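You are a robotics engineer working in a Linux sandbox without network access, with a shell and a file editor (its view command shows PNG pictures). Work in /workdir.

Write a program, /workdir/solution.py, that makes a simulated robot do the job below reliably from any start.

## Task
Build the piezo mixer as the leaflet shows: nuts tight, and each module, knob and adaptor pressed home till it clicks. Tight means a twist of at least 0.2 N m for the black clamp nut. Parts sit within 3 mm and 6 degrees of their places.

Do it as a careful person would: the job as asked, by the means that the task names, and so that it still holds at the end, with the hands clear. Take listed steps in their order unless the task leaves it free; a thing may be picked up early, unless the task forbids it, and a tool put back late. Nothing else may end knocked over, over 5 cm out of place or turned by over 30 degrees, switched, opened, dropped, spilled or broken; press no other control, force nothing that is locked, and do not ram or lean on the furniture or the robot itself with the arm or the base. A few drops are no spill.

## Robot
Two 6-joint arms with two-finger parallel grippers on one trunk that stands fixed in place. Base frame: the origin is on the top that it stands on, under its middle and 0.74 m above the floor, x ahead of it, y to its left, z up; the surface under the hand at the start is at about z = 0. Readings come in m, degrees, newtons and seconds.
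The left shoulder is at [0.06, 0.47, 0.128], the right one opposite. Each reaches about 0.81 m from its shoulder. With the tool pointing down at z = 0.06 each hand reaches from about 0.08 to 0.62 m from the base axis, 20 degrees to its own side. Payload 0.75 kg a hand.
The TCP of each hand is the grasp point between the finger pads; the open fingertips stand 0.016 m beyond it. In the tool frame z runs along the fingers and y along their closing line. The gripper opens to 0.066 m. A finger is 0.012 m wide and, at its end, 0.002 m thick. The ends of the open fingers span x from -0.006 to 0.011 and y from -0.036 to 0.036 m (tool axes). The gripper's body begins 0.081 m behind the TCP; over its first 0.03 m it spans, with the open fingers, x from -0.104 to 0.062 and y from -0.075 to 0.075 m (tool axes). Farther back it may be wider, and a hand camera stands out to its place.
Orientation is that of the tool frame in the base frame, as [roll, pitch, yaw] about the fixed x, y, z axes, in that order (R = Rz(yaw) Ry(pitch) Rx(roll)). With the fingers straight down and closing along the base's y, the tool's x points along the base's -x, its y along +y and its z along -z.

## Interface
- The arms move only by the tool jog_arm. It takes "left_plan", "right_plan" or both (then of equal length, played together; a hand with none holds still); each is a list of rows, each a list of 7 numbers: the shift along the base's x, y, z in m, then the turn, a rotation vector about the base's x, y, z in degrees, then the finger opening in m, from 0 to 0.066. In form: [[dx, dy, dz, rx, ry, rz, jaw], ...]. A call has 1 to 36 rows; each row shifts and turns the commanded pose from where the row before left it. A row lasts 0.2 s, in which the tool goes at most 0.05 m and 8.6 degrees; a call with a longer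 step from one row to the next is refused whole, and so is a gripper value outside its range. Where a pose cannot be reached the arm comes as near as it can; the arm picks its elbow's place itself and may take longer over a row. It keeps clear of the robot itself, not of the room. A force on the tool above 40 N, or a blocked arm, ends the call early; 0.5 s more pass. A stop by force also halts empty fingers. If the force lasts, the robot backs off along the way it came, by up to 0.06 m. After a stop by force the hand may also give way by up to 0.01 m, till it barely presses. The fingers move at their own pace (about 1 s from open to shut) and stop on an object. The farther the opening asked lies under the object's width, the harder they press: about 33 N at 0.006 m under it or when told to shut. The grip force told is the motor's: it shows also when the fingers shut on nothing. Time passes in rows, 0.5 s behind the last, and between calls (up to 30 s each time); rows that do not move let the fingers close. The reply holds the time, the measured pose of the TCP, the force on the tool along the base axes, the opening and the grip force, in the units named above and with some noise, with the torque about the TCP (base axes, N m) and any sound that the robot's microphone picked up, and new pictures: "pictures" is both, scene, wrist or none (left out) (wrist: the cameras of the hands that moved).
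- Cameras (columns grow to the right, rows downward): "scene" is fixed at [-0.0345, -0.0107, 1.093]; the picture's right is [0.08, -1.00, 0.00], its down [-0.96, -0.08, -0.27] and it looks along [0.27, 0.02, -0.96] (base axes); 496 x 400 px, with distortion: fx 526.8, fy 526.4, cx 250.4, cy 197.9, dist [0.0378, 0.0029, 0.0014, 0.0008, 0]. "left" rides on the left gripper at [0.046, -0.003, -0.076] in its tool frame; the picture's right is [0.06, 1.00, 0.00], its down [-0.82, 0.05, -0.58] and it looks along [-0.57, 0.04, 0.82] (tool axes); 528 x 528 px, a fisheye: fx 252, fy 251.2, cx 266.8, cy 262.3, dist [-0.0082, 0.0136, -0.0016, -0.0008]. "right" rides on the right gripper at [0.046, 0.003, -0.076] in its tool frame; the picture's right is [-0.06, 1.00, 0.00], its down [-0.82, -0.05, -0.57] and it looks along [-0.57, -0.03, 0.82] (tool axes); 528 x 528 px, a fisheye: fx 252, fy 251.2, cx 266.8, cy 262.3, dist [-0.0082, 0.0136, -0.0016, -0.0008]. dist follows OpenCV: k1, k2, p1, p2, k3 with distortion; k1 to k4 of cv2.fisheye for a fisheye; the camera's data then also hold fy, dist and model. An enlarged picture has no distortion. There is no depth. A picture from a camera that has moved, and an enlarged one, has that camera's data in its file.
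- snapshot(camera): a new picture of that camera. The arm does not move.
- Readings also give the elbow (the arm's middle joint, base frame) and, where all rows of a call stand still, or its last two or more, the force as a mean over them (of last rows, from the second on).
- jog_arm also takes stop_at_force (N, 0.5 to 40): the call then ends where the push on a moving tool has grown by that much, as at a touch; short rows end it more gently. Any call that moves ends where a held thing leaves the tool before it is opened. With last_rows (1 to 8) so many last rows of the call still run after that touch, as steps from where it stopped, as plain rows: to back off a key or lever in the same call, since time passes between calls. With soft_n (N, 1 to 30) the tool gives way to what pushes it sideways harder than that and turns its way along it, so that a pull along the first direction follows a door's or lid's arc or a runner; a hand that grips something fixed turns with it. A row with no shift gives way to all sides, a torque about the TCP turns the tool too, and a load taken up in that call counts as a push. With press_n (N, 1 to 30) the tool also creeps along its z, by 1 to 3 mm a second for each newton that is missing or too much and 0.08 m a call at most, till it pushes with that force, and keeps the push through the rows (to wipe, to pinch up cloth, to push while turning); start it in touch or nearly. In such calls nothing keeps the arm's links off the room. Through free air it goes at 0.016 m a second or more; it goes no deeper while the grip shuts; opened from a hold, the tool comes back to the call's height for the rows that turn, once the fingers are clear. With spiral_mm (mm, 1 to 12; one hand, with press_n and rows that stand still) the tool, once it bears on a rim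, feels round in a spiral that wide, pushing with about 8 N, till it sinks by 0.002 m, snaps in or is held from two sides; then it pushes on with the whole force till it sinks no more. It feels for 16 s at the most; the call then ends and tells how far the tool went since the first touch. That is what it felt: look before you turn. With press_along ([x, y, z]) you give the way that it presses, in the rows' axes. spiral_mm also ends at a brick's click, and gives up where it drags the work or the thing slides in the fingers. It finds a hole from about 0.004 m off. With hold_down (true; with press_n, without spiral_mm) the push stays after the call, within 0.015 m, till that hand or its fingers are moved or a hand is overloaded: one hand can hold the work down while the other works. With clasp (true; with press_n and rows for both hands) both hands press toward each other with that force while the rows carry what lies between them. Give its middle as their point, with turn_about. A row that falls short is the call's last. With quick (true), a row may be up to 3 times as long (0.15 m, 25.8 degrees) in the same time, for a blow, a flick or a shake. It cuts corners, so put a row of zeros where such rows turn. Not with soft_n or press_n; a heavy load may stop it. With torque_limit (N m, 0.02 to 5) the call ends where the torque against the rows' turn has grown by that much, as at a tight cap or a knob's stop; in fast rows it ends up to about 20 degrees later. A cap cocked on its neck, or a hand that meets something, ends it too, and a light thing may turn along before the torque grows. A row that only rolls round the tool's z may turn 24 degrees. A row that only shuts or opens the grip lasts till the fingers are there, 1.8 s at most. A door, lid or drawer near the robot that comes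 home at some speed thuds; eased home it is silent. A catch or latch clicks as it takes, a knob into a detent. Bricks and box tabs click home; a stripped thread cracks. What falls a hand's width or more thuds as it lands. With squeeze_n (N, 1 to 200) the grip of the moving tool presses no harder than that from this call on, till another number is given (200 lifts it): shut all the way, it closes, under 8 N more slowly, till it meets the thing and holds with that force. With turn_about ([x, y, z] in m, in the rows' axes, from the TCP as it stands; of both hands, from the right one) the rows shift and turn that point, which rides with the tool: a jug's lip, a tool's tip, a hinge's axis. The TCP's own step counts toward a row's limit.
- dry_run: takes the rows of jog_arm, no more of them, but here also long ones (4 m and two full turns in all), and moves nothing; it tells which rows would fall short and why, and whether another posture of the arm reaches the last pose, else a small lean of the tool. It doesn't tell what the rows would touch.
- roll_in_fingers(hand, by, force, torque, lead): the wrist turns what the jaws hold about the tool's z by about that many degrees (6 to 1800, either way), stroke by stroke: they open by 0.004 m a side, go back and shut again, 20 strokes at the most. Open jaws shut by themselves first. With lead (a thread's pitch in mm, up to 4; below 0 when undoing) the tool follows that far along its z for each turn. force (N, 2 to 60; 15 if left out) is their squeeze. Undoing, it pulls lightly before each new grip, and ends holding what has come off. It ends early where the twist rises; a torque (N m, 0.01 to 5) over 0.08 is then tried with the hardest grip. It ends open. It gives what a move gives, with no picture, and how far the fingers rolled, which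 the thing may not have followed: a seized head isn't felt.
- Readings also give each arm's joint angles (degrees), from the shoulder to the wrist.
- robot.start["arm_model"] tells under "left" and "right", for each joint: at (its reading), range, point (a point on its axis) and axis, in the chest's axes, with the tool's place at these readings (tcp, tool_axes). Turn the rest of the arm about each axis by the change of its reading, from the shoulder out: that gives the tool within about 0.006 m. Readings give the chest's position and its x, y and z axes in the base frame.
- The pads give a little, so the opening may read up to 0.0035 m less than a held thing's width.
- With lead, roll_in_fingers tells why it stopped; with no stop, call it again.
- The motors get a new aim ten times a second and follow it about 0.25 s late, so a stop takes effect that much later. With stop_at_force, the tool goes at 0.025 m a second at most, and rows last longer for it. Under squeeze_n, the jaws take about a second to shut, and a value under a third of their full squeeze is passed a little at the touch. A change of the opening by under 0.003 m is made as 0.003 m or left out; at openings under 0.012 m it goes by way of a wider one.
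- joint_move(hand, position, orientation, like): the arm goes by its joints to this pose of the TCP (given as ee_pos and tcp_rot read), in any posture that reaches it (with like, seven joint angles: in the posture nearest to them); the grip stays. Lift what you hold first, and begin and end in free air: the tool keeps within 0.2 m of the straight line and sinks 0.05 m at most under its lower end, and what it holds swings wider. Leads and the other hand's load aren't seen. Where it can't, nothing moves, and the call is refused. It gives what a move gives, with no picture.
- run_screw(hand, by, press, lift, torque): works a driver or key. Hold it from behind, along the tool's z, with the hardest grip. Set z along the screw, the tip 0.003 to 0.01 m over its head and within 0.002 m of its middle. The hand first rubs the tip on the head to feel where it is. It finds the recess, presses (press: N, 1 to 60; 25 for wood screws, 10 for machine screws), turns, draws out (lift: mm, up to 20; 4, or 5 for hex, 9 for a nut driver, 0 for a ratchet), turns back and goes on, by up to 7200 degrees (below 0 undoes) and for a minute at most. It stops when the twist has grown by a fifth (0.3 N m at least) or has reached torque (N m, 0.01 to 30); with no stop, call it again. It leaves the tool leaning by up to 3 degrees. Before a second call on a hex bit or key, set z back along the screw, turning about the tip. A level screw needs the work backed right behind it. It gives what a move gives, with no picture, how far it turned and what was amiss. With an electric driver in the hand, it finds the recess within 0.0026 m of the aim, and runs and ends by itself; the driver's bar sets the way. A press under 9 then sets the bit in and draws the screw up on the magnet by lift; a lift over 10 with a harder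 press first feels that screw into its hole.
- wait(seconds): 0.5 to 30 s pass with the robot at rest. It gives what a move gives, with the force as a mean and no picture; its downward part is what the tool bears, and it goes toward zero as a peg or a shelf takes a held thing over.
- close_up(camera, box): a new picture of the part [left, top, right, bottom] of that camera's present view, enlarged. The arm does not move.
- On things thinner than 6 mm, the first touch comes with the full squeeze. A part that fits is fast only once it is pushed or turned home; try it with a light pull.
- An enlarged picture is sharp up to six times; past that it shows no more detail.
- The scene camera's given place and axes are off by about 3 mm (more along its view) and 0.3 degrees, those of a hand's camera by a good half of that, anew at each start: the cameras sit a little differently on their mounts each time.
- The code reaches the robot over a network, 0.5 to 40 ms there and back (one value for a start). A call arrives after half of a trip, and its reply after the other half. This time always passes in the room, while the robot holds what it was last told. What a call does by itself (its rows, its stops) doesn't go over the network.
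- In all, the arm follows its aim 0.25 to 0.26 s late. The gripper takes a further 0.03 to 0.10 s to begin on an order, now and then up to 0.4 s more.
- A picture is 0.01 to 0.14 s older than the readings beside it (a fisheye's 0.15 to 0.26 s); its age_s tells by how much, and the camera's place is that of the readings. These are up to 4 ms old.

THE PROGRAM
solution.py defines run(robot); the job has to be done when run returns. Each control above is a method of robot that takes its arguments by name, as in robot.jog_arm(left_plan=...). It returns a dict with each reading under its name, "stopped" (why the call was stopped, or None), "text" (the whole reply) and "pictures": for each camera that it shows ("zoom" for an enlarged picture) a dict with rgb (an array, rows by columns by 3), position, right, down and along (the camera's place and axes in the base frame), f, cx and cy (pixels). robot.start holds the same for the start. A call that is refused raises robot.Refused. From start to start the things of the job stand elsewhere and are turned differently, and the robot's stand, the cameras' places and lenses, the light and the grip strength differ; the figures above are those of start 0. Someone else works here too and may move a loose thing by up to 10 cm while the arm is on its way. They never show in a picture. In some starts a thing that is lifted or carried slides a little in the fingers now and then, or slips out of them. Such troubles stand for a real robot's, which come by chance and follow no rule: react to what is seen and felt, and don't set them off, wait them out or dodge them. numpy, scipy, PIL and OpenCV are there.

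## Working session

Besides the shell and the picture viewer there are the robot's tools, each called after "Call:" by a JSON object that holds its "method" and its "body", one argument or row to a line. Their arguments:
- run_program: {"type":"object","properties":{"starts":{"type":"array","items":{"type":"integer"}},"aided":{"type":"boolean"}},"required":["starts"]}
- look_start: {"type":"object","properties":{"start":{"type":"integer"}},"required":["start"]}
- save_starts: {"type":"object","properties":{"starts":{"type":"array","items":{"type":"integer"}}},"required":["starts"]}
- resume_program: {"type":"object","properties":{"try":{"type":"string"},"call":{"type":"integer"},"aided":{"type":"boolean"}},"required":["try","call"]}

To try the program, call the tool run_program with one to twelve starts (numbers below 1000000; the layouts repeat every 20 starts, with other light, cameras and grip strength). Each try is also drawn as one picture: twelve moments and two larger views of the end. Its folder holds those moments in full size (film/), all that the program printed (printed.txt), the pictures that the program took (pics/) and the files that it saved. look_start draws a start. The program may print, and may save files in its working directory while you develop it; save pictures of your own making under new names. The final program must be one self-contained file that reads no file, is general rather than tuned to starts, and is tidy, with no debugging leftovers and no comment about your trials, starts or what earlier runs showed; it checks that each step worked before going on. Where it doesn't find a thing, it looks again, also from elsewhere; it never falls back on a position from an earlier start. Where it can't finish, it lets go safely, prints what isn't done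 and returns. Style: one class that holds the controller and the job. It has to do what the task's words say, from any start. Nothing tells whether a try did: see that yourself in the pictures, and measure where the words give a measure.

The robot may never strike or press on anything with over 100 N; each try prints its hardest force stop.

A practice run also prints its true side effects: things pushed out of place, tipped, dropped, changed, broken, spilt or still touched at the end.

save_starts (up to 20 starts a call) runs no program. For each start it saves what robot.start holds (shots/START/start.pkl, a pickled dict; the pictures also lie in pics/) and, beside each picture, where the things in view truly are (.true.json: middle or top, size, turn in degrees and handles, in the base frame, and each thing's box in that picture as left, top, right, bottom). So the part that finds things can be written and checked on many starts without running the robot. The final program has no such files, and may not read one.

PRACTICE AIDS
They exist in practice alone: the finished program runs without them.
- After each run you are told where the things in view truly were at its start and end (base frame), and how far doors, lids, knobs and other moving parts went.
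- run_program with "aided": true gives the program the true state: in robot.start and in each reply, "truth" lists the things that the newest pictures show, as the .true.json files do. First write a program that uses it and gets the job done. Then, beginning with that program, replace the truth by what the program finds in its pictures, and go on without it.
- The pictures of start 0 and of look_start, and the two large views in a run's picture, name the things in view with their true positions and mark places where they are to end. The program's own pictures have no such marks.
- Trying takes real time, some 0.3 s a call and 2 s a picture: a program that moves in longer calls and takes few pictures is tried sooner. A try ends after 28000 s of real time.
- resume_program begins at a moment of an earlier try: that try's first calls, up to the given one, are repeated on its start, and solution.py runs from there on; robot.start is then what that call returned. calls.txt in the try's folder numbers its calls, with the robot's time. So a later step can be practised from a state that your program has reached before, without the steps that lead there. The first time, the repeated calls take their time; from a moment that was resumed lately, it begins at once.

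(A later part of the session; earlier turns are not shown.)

```bash
cd /workdir && cat src/job.py
```

```text
from see import *
#--
class Job(Seeing):

    # ------------------------------------------------------------ planning

    def seat_for(self, part):
        """The name of the empty seat that a part belongs in, if there is one."""
        seats = self.unfilled[part.kind.name]
        if part.kind.painted:
            return colour_of(part.tint) if colour_of(part.tint) in seats else None
        return min(seats, key=lambda name: np.linalg.norm((self.console @ seats[name] - part.pose)[:2, 3]), default=None)

    def needed(self, kind):
        return [part for part in self.parts if part.kind is kind and self.seat_for(part)]

    def lacking(self, kind):
        """Whether no part is known for one of the empty seats."""
        found = self.needed(kind)
        return len({self.seat_for(part) for part in found} if kind.painted else found) < len(self.unfilled[kind.name])

    def miss(self, part):
        """The shift and turn from its seat to a part."""
        seat = self.seat_for(part)
        return offset(self.console @ part.kind.seats[seat], part.pose) if seat else np.full(6, np.inf)

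    def entered(self, part):
        """Whether a part already sits in or on its seat."""
        miss = self.miss(part)
        return np.hypot(*miss[:2]) < 8 and -15 < miss[2] < part.kind.entry - 2 and angle_between(part.pose[:3, 2], Z) < 12

    def spots(self):
        """Level places at which a part may be set down."""
        on_mat = [(x, y * side, 0) for side in (1, -1) for x, y in (
            (-112, 125), (-112, 170), (-112, 225), (-50, 180), (-50, 250), (15, 190), (15, 260), (80, 200), (80, 270))]
        on_table = [(-215, y, -MAT_TOP) for y in (0, 50, -50, 110, -110, 180, -180)]
        return carry(self.mat, on_mat + on_table)

    def opening(self, arm, tool, width, things):
        """The room that the fingers have on their way to and from a grip, and the opening that leaves them most."""
        best = -np.inf, OPEN
        nears = tool, shifted(tool, 25 * Z), *(tool @ pose(-back * Z) for back in (12, 28, APPROACH))
        for spare in SPARES:
            if best[0] < spare / 2:
                best = max(best, (min(spare / 2, *(self.room(arm, near, things, width + spare) for near in nears)), width + spare))
        return best

    def plan(self, part):
        """The first move on the cheapest way of a part to its seat, by way of other resting places if need be.

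        Costs are kept for each rest, spin of the part, arm and grip. They begin as a matter of reach;
        room is checked only for those that the cheapest way would use, until one way has passed.
        """
        kind, arms, things = part.kind, list(self.arms.values()), self.things(part)
        if kind.round:
            part.pose = part.pose @ pose(turn=(heading(part.pose[2, :2]) - 90) * Z)
        holder = next((arm for arm in arms if arm.held is part), None)
        holds, widths = kind.holds, kind.widths
        if holder:
            holder.hold = inverse(part.pose) @ holder.pose
            holds, widths = np.array([holder.hold, *holds]), [part.width, *widths]
        seat = self.seat_for(part)
        rests = np.array([part.pose, self.console @ kind.seats[seat] if seat else part.pose,
                          *(shifted(rest, spot) for spot in self.spots() for rest in kind.rests)])
        tools = rests[:, None, None] @ kind.spins[:, None] @ holds
        cost = np.stack([strain(arm, tools) for arm in arms], axis=2)
        cost[1] += ((tilt_of(tools[1]) / (1 if kind is NUT else 8)) ** 2)[:, None]
        cost[2:] += np.where(rests[2:, 2, 2] > 0.9, 0, 5)[:, None, None, None]
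        for arm, tool in self.failures:
            alike = np.abs(tools - tool)
            cost[:, :, int(arm is arms[1])] += 15 * ((alike[..., :3, 3] < 15).all(axis=-1)
                                                     & (alike[..., :3, :3] < 0.4).all(axis=(-1, -2)))
        cramp = np.zeros(cost.shape)
        for grip, width in enumerate(widths):
            balls, rows = hand_balls(round(width + SPARES[0])), (kind.rests[:, None] @ kind.spins @ holds[grip])[..., 2, :]
            over_ground = (rows[..., :3] @ balls[:, :3].T + rows[..., 3:] - balls[:, 3]).min(axis=2)
            cramp[2:, :, :, grip] = np.tile(cramp_of(over_ground), (len(self.spots()), 1))[..., None]
        cost += cramp
        checked = np.zeros(cost.shape, bool)
        if holder:
            cost[0] = np.inf
            cost[0, 0, int(holder is arms[1]), 0], checked[0] = 0, True
            cost[1, :, :, 0] += 0 if seat and part.misses < 2 else np.inf
        for _ in range(1500):
            way = cheapest_way(cost.min(axis=1).reshape(len(rests), -1), 12)
            if not way:
                return None
            total, ends = way
            ends = [(rest, cost[rest, :, hold // len(holds), hold % len(holds)].argmin(), *divmod(hold, len(holds)))
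                    for rest, hold in ends]
            end = next((end for end in ends if not checked[end]), None)
            if end is None:
                (_, spin, side, grip), (rest, last_spin, _, _) = ends[:2]
                return SimpleNamespace(cost=total, arm=arms[side], hold=kind.spins[spin] @ holds[grip], width=widths[grip],
                                       goal=rests[rest] @ kind.spins[last_spin], seat=seat if rest == 1 else None)
            rest, spin, side, grip = end
            checked[end] = True
            outline = carry(rests[rest], kind.rough.edges[:, :3])
            if rest > 1 and clearance(np.column_stack([outline, np.zeros(len(outline))]),
                                      [thing for thing in things if thing[0] is not MAT]) < 14:
                cost[rest] = np.inf
                continue
            room, _ = self.opening(arms[side], tools[rest, spin, grip], widths[grip], things)
            cost[end] += max(cramp_of(room) - cramp[end] - 0.2, 0)
        return None

    # ------------------------------------------------------------ handling

    def choose(self, kind):
        """The part of a kind that is easiest to fit next, and its first move."""
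        if self.lacking(kind) and (self.last_seen is not None or not self.needed(kind)):
            self.hunt(kind)
        if not self.needed(kind):
            raise Setback(f"no {kind.name} is to be found")
        moves = [(move, part) for part in self.needed(kind) for move in [self.plan(part)] if move]
        if not moves:
            for part in self.needed(kind):
                self.lose(part)
            raise Setback(f"no hand can get at the {kind.name}")
        return min(moves, key=lambda item: item[0].cost - 100 * self.entered(item[1]))

    def take(self, kind):
        """Grip a part; it is lifted unless it already sits at its seat."""
        move, part = self.choose(kind)
        arm = move.arm
        self.log('move', None, move, part)
        self.attempt = arm, part.pose @ move.hold
        self.set_jaw(arm, self.opening(arm, part.pose @ move.hold, move.width, self.things(part))[1])
        self.travel(arm, part.pose @ move.hold @ pose(-APPROACH * Z))
        views = self.details(arm, kind, part.pose)
        fit = self.fit_near(views, part)
        self.log('near', views[-1], fit, part)
        if not self.sure(fit):
            self.lose(part)
            raise Setback(f"the {kind.name} is not where it had been")
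        part.pose = fit.pose
        self.note_colour(part, views[-1], part.pose)
        if np.hypot(*self.miss(part)[:2]) < 30:
            self.check_console(arm, kind.seats[self.seat_for(part)])
        tool = part.pose @ move.hold
        self.settle(arm, tool @ pose(-18 * Z), 0.8, 4)
        self.glide(arm, tool, 3)
        self.log('at', None, offset(tool, arm.pose), arm)
        if offset(arm.pose, tool)[2] > 3 and arm.force[2] > 8:
            self.lose(part)
            raise Setback(f"the fingers met something on their way to the {kind.name}")
        if offset(arm.pose, tool)[2] > 1.2:
            self.glide(arm, tool @ pose(offset(arm.pose, tool)[2] * Z), 3)
        self.relax(arm)
        self.set_jaw(arm, 0)
        self.log('shut', None, offset(tool, arm.pose), arm)
        if not -4 < arm.gap - move.width < 2 or offset(arm.pose, tool)[2] > 4:
            raise Setback(f"the fingers did not close well on the {kind.name}")
        grasped = inverse(arm.pose) @ part.pose
        off_centre = carry(grasped, carry(move.hold, (2.5, 0, 11)))[1]
        arm.held, arm.hold = part, inverse(shifted(grasped, -off_centre * Y))
        part.width, part.misses = move.width, 0
        if not self.entered(part) or kind is BAR or part.pushes % 3 == 2 and kind is not NUT:
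            part.fast = False
            self.glide(arm, shifted(upright(part.pose) @ arm.hold if self.entered(part) else arm.pose, LIFT * Z), 5)
            self.check_hold(arm)
        return arm

    def release(self, arm):
        """Open the fingers and draw them back."""
        part, arm.held = arm.held, None
        self.set_jaw(arm, self.opening(arm, arm.pose, part.width, self.things(part))[1])
        self.glide(arm, arm.pose @ pose(-APPROACH * Z), 6)

    def set_down(self, arm, depth):
        """Lower the held part until something bears it, and let go."""
        self.lower(arm, depth)
        self.bear(arm, np.zeros(3))
        self.log('down', None, arm.held.pose[:3, 3], arm)
        self.release(arm)

    def deliver(self, arm):
        """Take the held part to its seat, or to a place from where it can be gripped better."""
        part, kind = arm.held, arm.held.kind
        if self.entered(part):
            return self.send_home(arm, self.seat_for(part))
        move = self.plan(part)
        if not move and part.misses:
            part.misses = 0
            move = self.plan(part)
        if not move:
            self.set_down(arm, part.pose[2, 3] + 10)
            self.lose(part)
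            raise Setback(f"there was no good place for the {kind.name}")
        self.log('move', None, move, part)
        self.attempt = arm, move.goal @ arm.hold
        self.travel(arm, shifted(move.goal, LIFT * Z) @ arm.hold)
        slide = self.check_hold(arm)
        if slide is None and move.seat:
            part.misses += 1
            raise Setback(f"the {kind.name} is not to be seen in the fingers")
        if slide and slide > 3:
            return None
        if not move.seat:
            self.settle(arm, shifted(move.goal, 12 * Z) @ arm.hold, 2, 2)
            return self.set_down(arm, 27)
        if self.seat_for(part) == move.seat or not kind.painted:
            self.check_console(arm, kind.seats[move.seat])
            self.enter(arm, move)
            self.send_home(arm, move.seat)

    def enter(self, arm, move):
        """Lower the held part into the mouth of its seat."""
        part, kind = arm.held, arm.held.kind
        seat = kind.seats[move.seat]
        spin = min(kind.spins, key=lambda spin: np.abs(offset(self.console @ seat @ spin, move.goal)[3:]).sum())
        over = lambda height: self.console @ seat @ pose(height * Z) @ spin @ arm.hold
        height = lambda: offset(self.console @ seat, part.pose)[2]
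        self.settle(arm, over(kind.entry + 10), 1, 2)
        self.check_hold(arm)
        self.check_console(arm, seat)
        self.settle(arm, over(kind.entry + 3.5), 0.35, 8)
        self.log('over', None, offset(over(kind.entry + 3.5), arm.pose), arm)
        self.clicked = False
        self.glide(arm, over(kind.entry - 5.5), 1.5)
        self.log('in', None, offset(over(kind.entry - 5.5), arm.pose), arm)
        if height() > kind.entry - 2.5 and kind is BAR:
            self.push(arm, NUDGE, 5)
            self.log('nudge', None, offset(over(0), arm.pose), arm)
        elif height() > kind.entry - 2.5:
            self.feel(arm, 3)
            self.log('spiral', None, offset(over(0), arm.pose), arm)
        part.fast = self.clicked
        if height() > kind.entry - 2.5 and not part.fast:
            part.misses += 1
            self.glide(arm, over(LIFT), 5)
            raise Setback(f"the {kind.name} did not go in")
        if angle_between(part.pose[:3, 2], Z) > 1.5 and not part.fast:
            self.glide(arm, upright(part.pose) @ arm.hold, 1.5)
            self.log('upright', None, offset(over(0), arm.pose), arm)
        if height() > 12:
            self.glide(arm, shifted(intended(arm), (11 - height()) * Z), 2)
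            self.log('deep', None, offset(over(11), arm.pose), arm)

    def regrip(self, arm, part):
        """Let go of a nut on its stud, turn the wrist back and grip it anew."""
        def grip(rise):
            stud = pose(part.pose[:3, 3], self.console[:3, :3])
            return stud @ hand_pose((0, 0, 23 + rise), heading(-arm.pose[:3, 0] @ stud[:3, :3]))

        self.set_jaw(arm, part.width + 12)
        self.glide(arm, grip(8), 4)
        self.roll(arm, -STROKE / 2 - arm.meant[5])
        views = self.details(arm, NUT, part.pose, 1.4)
        fit = self.fit_near(views, part)
        self.log('nut', views[-1], fit, part)
        if not self.sure(fit):
            self.lose(part)
            raise Setback("the clamp nut is not to be seen on its stud")
        self.console = shifted(self.console, (fit.pose - part.pose)[:3, 3] * (1, 1, 0))
        part.pose = fit.pose
        self.settle(arm, grip(0), 0.7, 3)
        self.relax(arm)
        self.set_jaw(arm, 0)
        self.log('shut', None, shortfall(arm.pose, grip(0)), arm)
        if abs(arm.gap - part.width) > 4:
            raise Setback("the fingers did not close on the clamp nut")

    def twists(self, arm, part):
        """Turn a nut on by small steps while the grip lasts, and give the twist that it withstands at each."""
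        for _ in range(5):
            if arm.gap > part.width - 3:
                self.roll(arm, 9)
                self.log('twist', None, arm.twist, arm)
                yield arm.twist

    def tighten(self, arm):
        """Run the held nut down its stud, stroke by stroke; tells whether it came tight."""
        self.lower(arm, 12)
        self.bear(arm, np.zeros(3))
        part, arm.held = arm.held, None
        hardest, stopped, tight = [0, 0], False, False
        for _ in range(16):
            self.regrip(arm, part)
            firm = False
            for twist in self.twists(arm, part) if stopped else ():
                hardest, firm = sorted([*hardest, twist])[1:], firm or twist > 0.2
                tight = np.mean(hardest) > TWIST - 0.01 * min(self.setbacks, 5)
                if tight:
                    break
            if tight:
                break
            if not firm:
                stopped = self.roll(arm, STROKE / 2 - arm.meant[5], 12, torque_limit=0.15)
                self.log('stroke', None, stopped, round(arm.meant[5]), arm.twist, arm)
        arm.held, arm.hold = part, inverse(part.pose) @ arm.pose
        return tight

    def lay(self, arm):
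        """Let the held bar down its studs, with a nudge where it catches."""
        for _ in range(2):
            self.lower(arm, 20)
            self.bear(arm, np.zeros(3))
            self.log('lay', None, self.miss(arm.held), arm)
            if self.miss(arm.held)[2] < 3:
                break
            self.push(arm, NUDGE, 5)

    def click_in(self, arm, part, way):
        """Push a part home over the way that it still has to go."""
        self.clicked = part.fast
        try:
            self.push(arm, PUSH, way + 3)
        finally:
            part.fast = self.clicked

    def press_top(self, arm, part):
        """Press a part home with the tips of the shut fingers, which cannot slide down its sides."""
        opening, above = arm.jaw, intended(arm)
        tool = pose(carry(part.pose, part.kind.top), above[:3, :3]) @ pose((-2.5, 0, -16))
        self.set_jaw(arm, 0)
        self.settle(arm, shifted(tool, 7 * Z), 0.7, 4)
        self.lower(arm, 12)
        self.log('top', None, offset(tool, arm.pose), arm)
        self.click_in(arm, part, self.miss(part)[2] + (arm.pose - tool)[2, 3] + 3)
        self.log('pressed', None, offset(tool, arm.pose), arm, part.fast)
        self.glide(arm, above, 6)
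        self.set_jaw(arm, opening)

    def inspect(self, arm, part, seat):
        """Look how a part sits in its seat; tells whether it was to be seen there."""
        self.check_console(arm, seat)
        views = self.details(arm, part.kind, part.pose)
        fit = self.fit_in_socket(views, part.kind, self.console @ seat, part)
        self.log('seated', views[-1], fit, part, offset(self.console @ seat, fit.pose), part.tint)
        if self.sure(fit):
            part.pose = fit.pose
        return self.sure(fit)

    def send_home(self, arm, name):
        """Press, lay or screw the held part home, let go of it and see whether it sits right."""
        part, kind = arm.held, arm.held.kind
        seat = kind.seats[name]
        height = lambda: offset(self.console @ seat, part.pose)[2]
        part.pushes += 1
        if kind is NUT:
            part.fast = self.tighten(arm)
        elif kind is BAR:
            self.lay(arm)
        else:
            self.click_in(arm, part, height())
        self.log('home', None, offset(self.console @ seat, part.pose), arm, part.fast)
        self.release(arm)
        seen = self.inspect(arm, part, seat)
        if seen and kind.top and not part.fast:
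            self.press_top(arm, part)
            seen = self.inspect(arm, part, seat)
        if not seen:
            home = part.fast
        elif part.fast or kind is BAR:
            home = height() < 2.5
        else:
            home = height() < 1 and part.pushes > 1 and kind is not NUT
        if not home:
            raise Setback(f"the {kind.name} is not quite home")
        self.built = joined(self.built, moved(kind.rough, seat[:3, 3]))
        self.parts = [other for other in self.parts if other is not part]
        del self.unfilled[kind.name][name]
        self.setbacks, self.failures = 0, []

    def recover(self):
        """Get a hand that has met trouble back into free air."""
        for arm in self.arms.values():
            if arm.parked or arm.held and self.entered(arm.held):
                continue
            if not arm.held:
                self.set_jaw(arm, max(arm.jaw, arm.gap + SPARES[1]))
            if self.room(arm, arm.pose, self.things(arm.held)) < 15 or np.linalg.norm(arm.force) > 15:
                self.glide(arm, shifted(arm.pose, LIFT * Z) if arm.held else arm.pose @ pose(-APPROACH * Z), 6)

    def step(self, kind):
        """Fit all parts of one kind."""
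        troubled = False
        for _ in range(8 * len(kind.seats) + 20):
            if not self.unfilled[kind.name] or self.setbacks > 12:
                break
            try:
                if troubled:
                    self.recover()
                troubled, self.attempt = False, None
                self.deliver(next((arm for arm in self.arms.values() if arm.held), None) or self.take(kind))
            except Setback as setback:
                print(f"Trying again: {setback}.")
                troubled = True
                self.setbacks += 1
                self.failures += [self.attempt] if self.attempt else []
        if self.unfilled[kind.name]:
            raise Setback(f"the next {kind.name} would not go on")

    def withdraw(self, arm):
        """Put down what a hand still holds and take it out of the way."""
        try:
            if arm.held:
                self.set_down(arm, 0 if self.entered(arm.held) else arm.held.pose[2, 3] + 10)
            self.park(arm)
        except Setback as setback:
            print(f"The {arm.side} hand stays where it is: {setback}.")

    def run(self):
        try:
            self.survey()
            for kind in STEPS:
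                self.step(kind)
        except Setback as setback:
            print(f"Giving up: {setback}.")
        for arm in sorted(self.arms.values(), key=lambda arm: arm.parked):
            self.withdraw(arm)
        undone = [f"{kind} ({', '.join(seats)})" for kind, seats in self.unfilled.items() if seats]
        print("Not done: " + "; ".join(undone) if undone else "The mixer is built.")
```

```bash
cd /workdir && cat src/ctl.py
```

```text
from parts import *
#--
class Setback(Exception):
    """A step did not work out; the job goes on from what is then seen."""


class Control:
    def __init__(self, robot):
        self.robot = robot
        self.arms = {side: arm_of(robot.start, side) for side in ("left", "right")}
        self.console = self.mat = self.leaflet = self.rack = None
        self.built = CONSOLE   # the console with all that has been fitted to it
        self.parts = []        # the loose parts that have been found
        self.unfilled = {kind.name: dict(kind.seats) for kind in STEPS}
        self.clicked = False
        self.setbacks = 0      # since a part last went home
        self.attempt = None    # the arm and the pose at which it is about to work
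        self.failures = []     # the attempts that went wrong
        self.last_seen = None  # where a part went missing
        self.examined = []

    # ------------------------------------------------------------ what stands where

    def things(self, but=None):
        """Shape and pose of all that is known to stand on the table."""
        fixtures = [(self.built, self.console), (RACK, self.rack), (MAT, self.mat), (WALLS, self.mat),
                    (LEAFLET, self.leaflet), (POLE, pose()),
                    *((ARM_BASE, pose(arm.shoulder * (1, 1, 0))) for arm in self.arms.values())]
        return [(solid, frame) for solid, frame in fixtures if frame is not None] + self.loose(but)

    def loose(self, but=None):
        return [(part.kind.shape, part.pose) for part in self.parts if part is not but]

    def lose(self, part):
        """Forget a part that is no longer where it was known to be."""
        self.parts = [other for other in self.parts if other is not part]
        self.last_seen = part.pose[:3, 3]

    def room(self, arm, tool, things, jaw=None):
        """How much room the hand, its load and the forearm have at a pose."""
        hand = hand_balls(round(jaw or (arm.gap if arm.held else arm.jaw)))
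        _, elbow, wrist, _ = links(arm, joints(arm, tool))
        balls = [np.column_stack([carry(tool, hand[:, :3]), hand[:, 3]]),
                 np.column_stack([np.linspace(wrist[:3, 3], elbow[:3, 3], 8), [50] * 7 + [105]])]
        if arm.held and not jaw:
            points = carry(tool @ inverse(arm.hold), arm.held.kind.rough.edges[:, :3])
            balls.append(np.column_stack([points, np.zeros(len(points))]))
        balls = np.vstack(balls)
        return clearance(balls, things, min(30, (balls[:, 2] - balls[:, 3]).min()))

    # ------------------------------------------------------------ moving

    def call(self, control, **arguments):
        try:
            reply = getattr(self.robot, control)(**arguments)
        except self.robot.Refused as refusal:
            raise Setback(f"the robot refused a call: {refusal}") from None
        for side, arm in self.arms.items():
            if side + "_ee_pos" in reply:
                arm.read = read_pose(reply, side)
                arm.pose = true_pose(arm, arm.read, arm.error)
                arm.gap = 1000 * reply[side + "_finger_gap"]
                arm.force = np.array(reply[side + "_force"])
                arm.twist = reply[side + "_torque"][2]
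                if arm.held:
                    arm.held.pose = arm.pose @ inverse(arm.hold)
        self.clicked |= "snap" in reply["text"] or "click" in reply["text"]
        return reply

    def send(self, arm, aims, swing=8.3, **options):
        """Run the commanded pose through a list of poses; tells whether a stop that was asked for has ended it."""
        aims = [arm.aim] + [aim for start, end in zip([arm.aim, *aims], aims) for aim in between(start, end, 48, swing)]
        for first in range(0, len(aims) - 1, 36):
            batch = aims[first:first + 37]
            rows = [[*((end - start)[:3, 3] / 1000).tolist(), *turn_of(end @ inverse(start)).tolist(), arm.jaw / 1000]
                    for start, end in zip(batch, batch[1:])]
            reply = self.call("jog_arm", **{arm.side + "_plan": rows}, **options)
            arm.aim = batch[-1]
            trouble = reply["stopped"] or "out of reach" in reply["text"] and "out of reach"
            if trouble or "is now the measured one" in reply["text"]:
                rebase(arm)
            if arm.held and (arm.gap < arm.held.width - 5 or "left the tool" in str(trouble)):
                part, arm.held, self.attempt = arm.held, None, None
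                self.lose(part)
                raise Setback(f"the {part.kind.name} slipped out of the {arm.side} hand")
            if trouble and ("spiral_mm" in options or "torque_limit" in options and "torque" in trouble):
                return True
            if trouble:
                raise Setback(f"the {arm.side} hand stopped: {trouble}")
        return False

    def follow(self, arm, path):
        """Lead the joints along a path. Where one turns back, its friction is taken up first."""
        aims = []
        for q in np.clip(path, arm.low - 5, arm.high + 5) - arm.error[:6]:
            before, arm.way = arm.way, np.clip(arm.way + (q - arm.meant) / FINEST, -1, 1)
            if np.abs(arm.way - before)[1:3].max() > 1:
                aims.append(command(arm))
            arm.meant = q
            aims.append(command(arm))
        self.send(arm, aims + aims[-1:])

    def learn(self, arm, gain):
        arm.bias = arm.bias + gain * shortfall(arm.read, links(arm, arm.meant)[3])

    def glide(self, arm, goal, pace=12.0):
        """Move straight to a pose."""
        self.follow(arm, [joints(arm, step) for step in between(intended(arm), goal, pace, 5)])

    def settle(self, arm, goal, within, tries=6):
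        """Come down on a pose, each time with the same run-up, until the hand rests close enough to it."""
        q = joints(arm, goal)
        for attempt in range(tries):
            if attempt:
                self.learn(arm, max(1 / attempt, 0.5))
            self.follow(arm, [joints(arm, step) for step in between(intended(arm), links(arm, q + RUN_UP)[3], 10, 5)]
                        + [q + RUN_UP * share for share in (1, 0.8, 0.6, 0.4, 0.2, 0)])
            miss = shortfall(arm.pose, goal)
            self.log('settle', None, attempt, miss)
            if np.hypot(*miss[:2]) < within * (1 + 0.1 * attempt) and abs(miss[2]) < 1.2 and np.abs(miss[3:]).max() < 0.7:
                return

    def relax(self, arm):
        """Stop leaning on the joints' friction, which gives way as soon as the fingers or the wrist shake the arm."""
        arm.way = 0.4 * arm.way
        self.send(arm, [command(arm)])

    def roll(self, arm, by, pace=20.0, **options):
        """Turn the last joint alone; tells whether the twist has stopped it."""
        aims = []
        for _ in range(3):
            arm.meant = arm.meant + by / 3 * np.eye(6)[5]
            aims.append(command(arm))
        return self.send(arm, aims, pace, **options)

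    def lower(self, arm, depth, pace=3.0):
        """Sink by up to some depth, a step at a time; tells whether something has stopped the hand."""
        start, force = intended(arm), arm.force[2]
        head_start = (arm.pose - start)[2, 3]
        for step in between(start, shifted(start, -depth * Z), pace, 5):
            self.glide(arm, step, 1.6)
            lag = (arm.pose - step)[2, 3] - head_start
            self.log('lower', None, round(lag, 1), arm)
            if lag > 4.5 or arm.force[2] - force > 5:
                return True
        return False

    def feel(self, arm, within):
        """Feel round for a hole in which the held part can sink."""
        self.send(arm, [arm.aim] * 8, press_n=9, press_along=[0, 0, -1], spiral_mm=within)

    def bear(self, arm, effort):
        """Exert a force from the height that the hand is at; the softness of the joints meters it."""
        here = shifted(intended(arm), (arm.pose - intended(arm))[2, 3] * Z)
        arm.meant, arm.way = joints(arm, here) - arm.error[:6], np.array([0, 1, 1, 0, -1, 0])
        aim = command(arm, leverage(arm, joints(arm, here), here[:3, 3] - 15 * Z) @ effort / STIFFNESS)
        self.send(arm, [*between(arm.aim, aim, 4, 0.7), aim])

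    def push(self, arm, most, depth):
        """Push straight down, harder and harder, until it clicks or the force or depth is at its most; then ease off."""
        effort, floor = -4 * Z, arm.pose[2, 3] - depth
        while effort[2] > -most - 15 and arm.force[2] < most and arm.pose[2, 3] > floor and not self.clicked:
            effort += np.r_[0.4 * arm.force[:2], -min(4, most + 1 - arm.force[2])]
            self.bear(arm, effort)
            self.log('push', None, effort, arm)
        if self.clicked:
            effort[2] = max(effort[2], -25)
            self.bear(arm, effort)
            self.log('push', None, effort, arm)
        self.bear(arm, effort + np.r_[0.4 * arm.force[:2], max(arm.force[2] - 3, 0)])
        self.log('eased', None, effort, arm)

    def route(self, arm, goal):
        """A joint path to a pose that keeps clear of everything, rising and drawing in as far as it has to."""
        if slack(arm, goal) < -2:
            raise Setback(f"the {arm.side} hand cannot reach that far")
        things = self.things(arm.held)
        ends = [arm.pose, goal]
        tight = [min(self.room(arm, end, things) - 3, 20) for end in ends]
        best = -18, None
        for rise, draw in ((0, 0), (40, 0), (40, 25), (90, 0), (90, 50), (10, 60), (60, 120), (140, 100), (10, 150),
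                           (100, 220), (200, 200)):
            bends = [shifted(end, rise * Z - unit((end[:3, 3] - arm.shoulder) * (1, 1, 0))
                             * np.clip(np.hypot(*(end[:2, 3] - arm.shoulder[:2])) - 260, 0, draw)) for end in ends]
            if best[0] >= 0 or rise and min(slack(arm, bend) for bend in bends) < -3:
                continue
            stops = [joints(arm, stop) for stop in (ends[0], *bends, ends[1])]
            path = np.vstack([np.linspace(a, b, 1 + int(np.ceil(np.abs(b - a) @ STRIDE)))[1:]
                              for a, b in zip(stops, stops[1:])])
            spare = 0
            for tool in (links(arm, q)[3] for q in path):
                if spare > best[0]:
                    room = self.room(arm, tool, things)
                    wanted = min(20, *(least + 0.15 * np.linalg.norm((tool - end)[:3, 3]) for least, end in zip(tight, ends)))
                    spare = min(spare, room - wanted if room > min(*tight, 4) else -np.inf)
            if spare > best[0]:
                best = spare, path
        if best[1] is None:
            raise Setback(f"the {arm.side} hand has no free way")
        return best[1]

    def travel(self, arm, goal):
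        """Take a hand through free air to a pose, after parking the other one."""
        for other in self.arms.values():
            if other is not arm and not other.parked:
                self.park(other)
        arm.parked = False
        self.follow(arm, self.route(arm, goal))
        self.log('travel', None, shortfall(arm.pose, goal))
        self.learn(arm, 0.6)

    def park(self, arm):
        self.follow(arm, self.route(arm, hand_pose(arm.shoulder + (220, -60 * arm.sign, 110), -15 * arm.sign)))
        arm.parked = True

    def set_jaw(self, arm, opening, **options):
        arm.jaw = float(np.clip(opening, 0, OPEN))
        self.send(arm, [arm.aim], **options)

    # ------------------------------------------------------------ pictures

    def picture(self, arm, points=None, margin=1.15):
        """A picture from a hand's camera: all of it, or enlarged around some points."""
        if points is None:
            view = view_of(self.call("snapshot", camera=arm.side)["pictures"][arm.side])
        else:
            size = arm.lens.size
            pixels = project(arm.lens, carry(inverse(arm.pose @ arm.mount), points))
            low, high = np.clip([pixels.min(axis=0), pixels.max(axis=0)], 0, size)
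            half = size / 2 * np.clip((margin * (high - low) / size).max(), 1 / 6, 0.6)
            middle = np.clip((low + high) / 2, half, size - half)
            box = np.round(np.r_[middle - half, middle + half]).astype(int).tolist()
            view = view_of(self.call("close_up", camera=arm.side, box=box)["pictures"]["zoom"])
        view.given = view.pose
        view.pose = true_camera(arm, arm.read, view.given, arm.error)
        view.others = [(finger_shape(arm.gap), arm.pose)]
        return view

    def view_from_above(self, arm, target, away, yaw=0.0, lean=0.0, ahead=0.0):
        """Bring a hand's camera over a point, tipping the hand as far as reach and room require.

        ahead is the angle by which the point lies off the fingers' direction, toward the picture's middle.
        """
        across = np.cross(unit((target - arm.shoulder) * (1, 1, 0)), Z)
        for tip, nearer in sorted(itertools.product((0, 6, 12, 18, 24, 32, -10, -20), (1, 0.85)),
                                  key=lambda way: abs(way[0]) - 100 * way[1]):
            tool = pose(turn=tip * across) @ hand_pose((0, 0, 0), yaw, lean)
            sight = (tool @ pose(turn=-ahead * Y))[:3, 2]
            tool = shifted(tool, target - away * nearer * sight - (tool @ arm.mount)[:3, 3])
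            if slack(arm, tool) > 4 and self.room(arm, tool, self.things(arm.held)) > 20:
                self.travel(arm, tool)
                return True
        return False

    def search(self, view, solid, guesses, reach, spread, others=(), keep=6):
        """Slide a shape over a picture from each guess, by up to reach mm, and fit it at the best places."""
        back = inverse(view.pose)
        others = [*view.others, *others]
        pixels = reach * view.focal[0] / np.linalg.norm((back @ guesses[0])[:3, 3])
        shrink = max(1, round(pixels / 16))
        found = [(score, view.pose @ frame, guess) for guess in guesses for score, frame in slide_edges(
            view, solid, back @ guess, [(s, back @ f) for s, f in others], pixels, shrink)]
        found.sort(key=lambda item: -item[0])
        reaches = np.geomspace(2 + 3 * shrink, 2, 7)
        return best_of(*(fit_edges([(view, others)], solid, level(view, frame, guess), spread, reaches, guess)
                         for _, frame, guess in found[:keep]))

    def solve_arms(self):
        """The joint offsets and the console's pose that explain best where the cameras saw the console."""
        arms = list(self.arms.values())
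        sigma = np.r_[np.tile([1, 1, 1, 3, 2, 3, 1.7, 1.7, 1.7, 0.2, 0.2, 0.2], 2), 50, 50, 0.3, 0.05, 0.05, 10]
        guess = pose((*self.console[:2, 3], CONSOLE_TOP), heading(self.console[:3, 0]) * Z)

        def residuals(x):
            console = guess @ pose(x[24:27], x[27:])
            misses = [offset(true_camera(arm, read, read, x[12 * i:12 * i + 12]), console @ tool)
                      / np.repeat([0.4, 0.13], 3) for i, arm in enumerate(arms) for read, tool in arm.fixes]
            return np.concatenate([x / sigma, *(miss / (1 + miss @ miss / 40) ** 0.25 for miss in misses)])

        x = least_squares(residuals, np.r_[arms[0].error, arms[1].error, np.zeros(6)], x_scale=sigma, max_nfev=10).x
        self.console = guess @ pose(x[24:27], x[27:])
        for i, arm in enumerate(arms):
            arm.error = x[12 * i:12 * i + 12]
            arm.pose = true_pose(arm, arm.read, arm.error)

    def sure(self, fit, least=0.55):
        """Whether a fit is good enough. After setbacks less is asked, as the light may hide some edges."""
        return fit.share > least - 0.03 * min(self.setbacks, 5)

    def find_console(self, arm):
        """Look for the console all over the middle of the table."""
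        best, spread = NO_FIT, [60, 60, 1.5, 0.3, 0.3, 6] if arm.fixes else [60, 60, 15, 5, 5, 6]
        for x, y in ((320, 50), (260, 120), (380, 120)):
            self.view_from_above(arm, np.array([x, y * arm.sign, CONSOLE_TOP]), 290, -15 * arm.sign)
            guesses = [pose((x + dx, dy, CONSOLE_TOP), yaw * Z)
                       for dx in (0, -70, 70) for dy in (0, -80, 80) for yaw in range(-30, 31, 5)]
            fit = self.search(self.picture(arm), self.built, guesses, 45, spread, self.loose(), 10)
            best = max(best, fit, key=lambda fit: fit.share)
            if best.share > 0.7:
                break
        if not self.sure(best, 0.5):
            raise Setback("the console is not to be seen")
        return best.pose

    def calibrate(self, arm):
        """Learn where a hand truly is by looking at the console from several sides."""
        self.console = self.find_console(arm)
        for yaw, lean, y, away in ((0, 10, 40, 240), (-110, -10, 40, 190), (-20, 28, 70, 180), (80, 10, 50, 180),
                                   (130, 22, 70, 180), (-30, -18, 0, 180), (-70, 15, 80, 170), (30, 0, 90, 170)):
            target = carry(self.console, (-10, y * arm.sign, 0))
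            if len(arm.fixes) >= 6 or not self.view_from_above(arm, target, away, yaw * arm.sign, lean):
                continue
            view = self.picture(arm, target + [(x, y, 0) for x in (-65, 70) for y in (-80, 80)], 1.0)
            fit = self.search(view, self.built, [self.console @ pose(turn=turn * Z) for turn in (0, -2, 2)], 16,
                              [20] * 3 + [8] * 3)
            self.log('cal', view, fit)
            if fit.share > 0.7:
                arm.fixes.append((arm.read, inverse(fit.pose) @ view.pose @ inverse(view.given) @ arm.read))
                self.solve_arms()
                self.mat = self.console @ pose((-10, 0, MAT_TOP - CONSOLE_TOP))
                self.leaflet = self.mat @ pose((172, 0, -MAT_TOP), 25 * Y)
        if len(arm.fixes) < 4:
            raise Setback(f"the {arm.side} camera did not see the console well enough")

    def log(self, *a): pass
```

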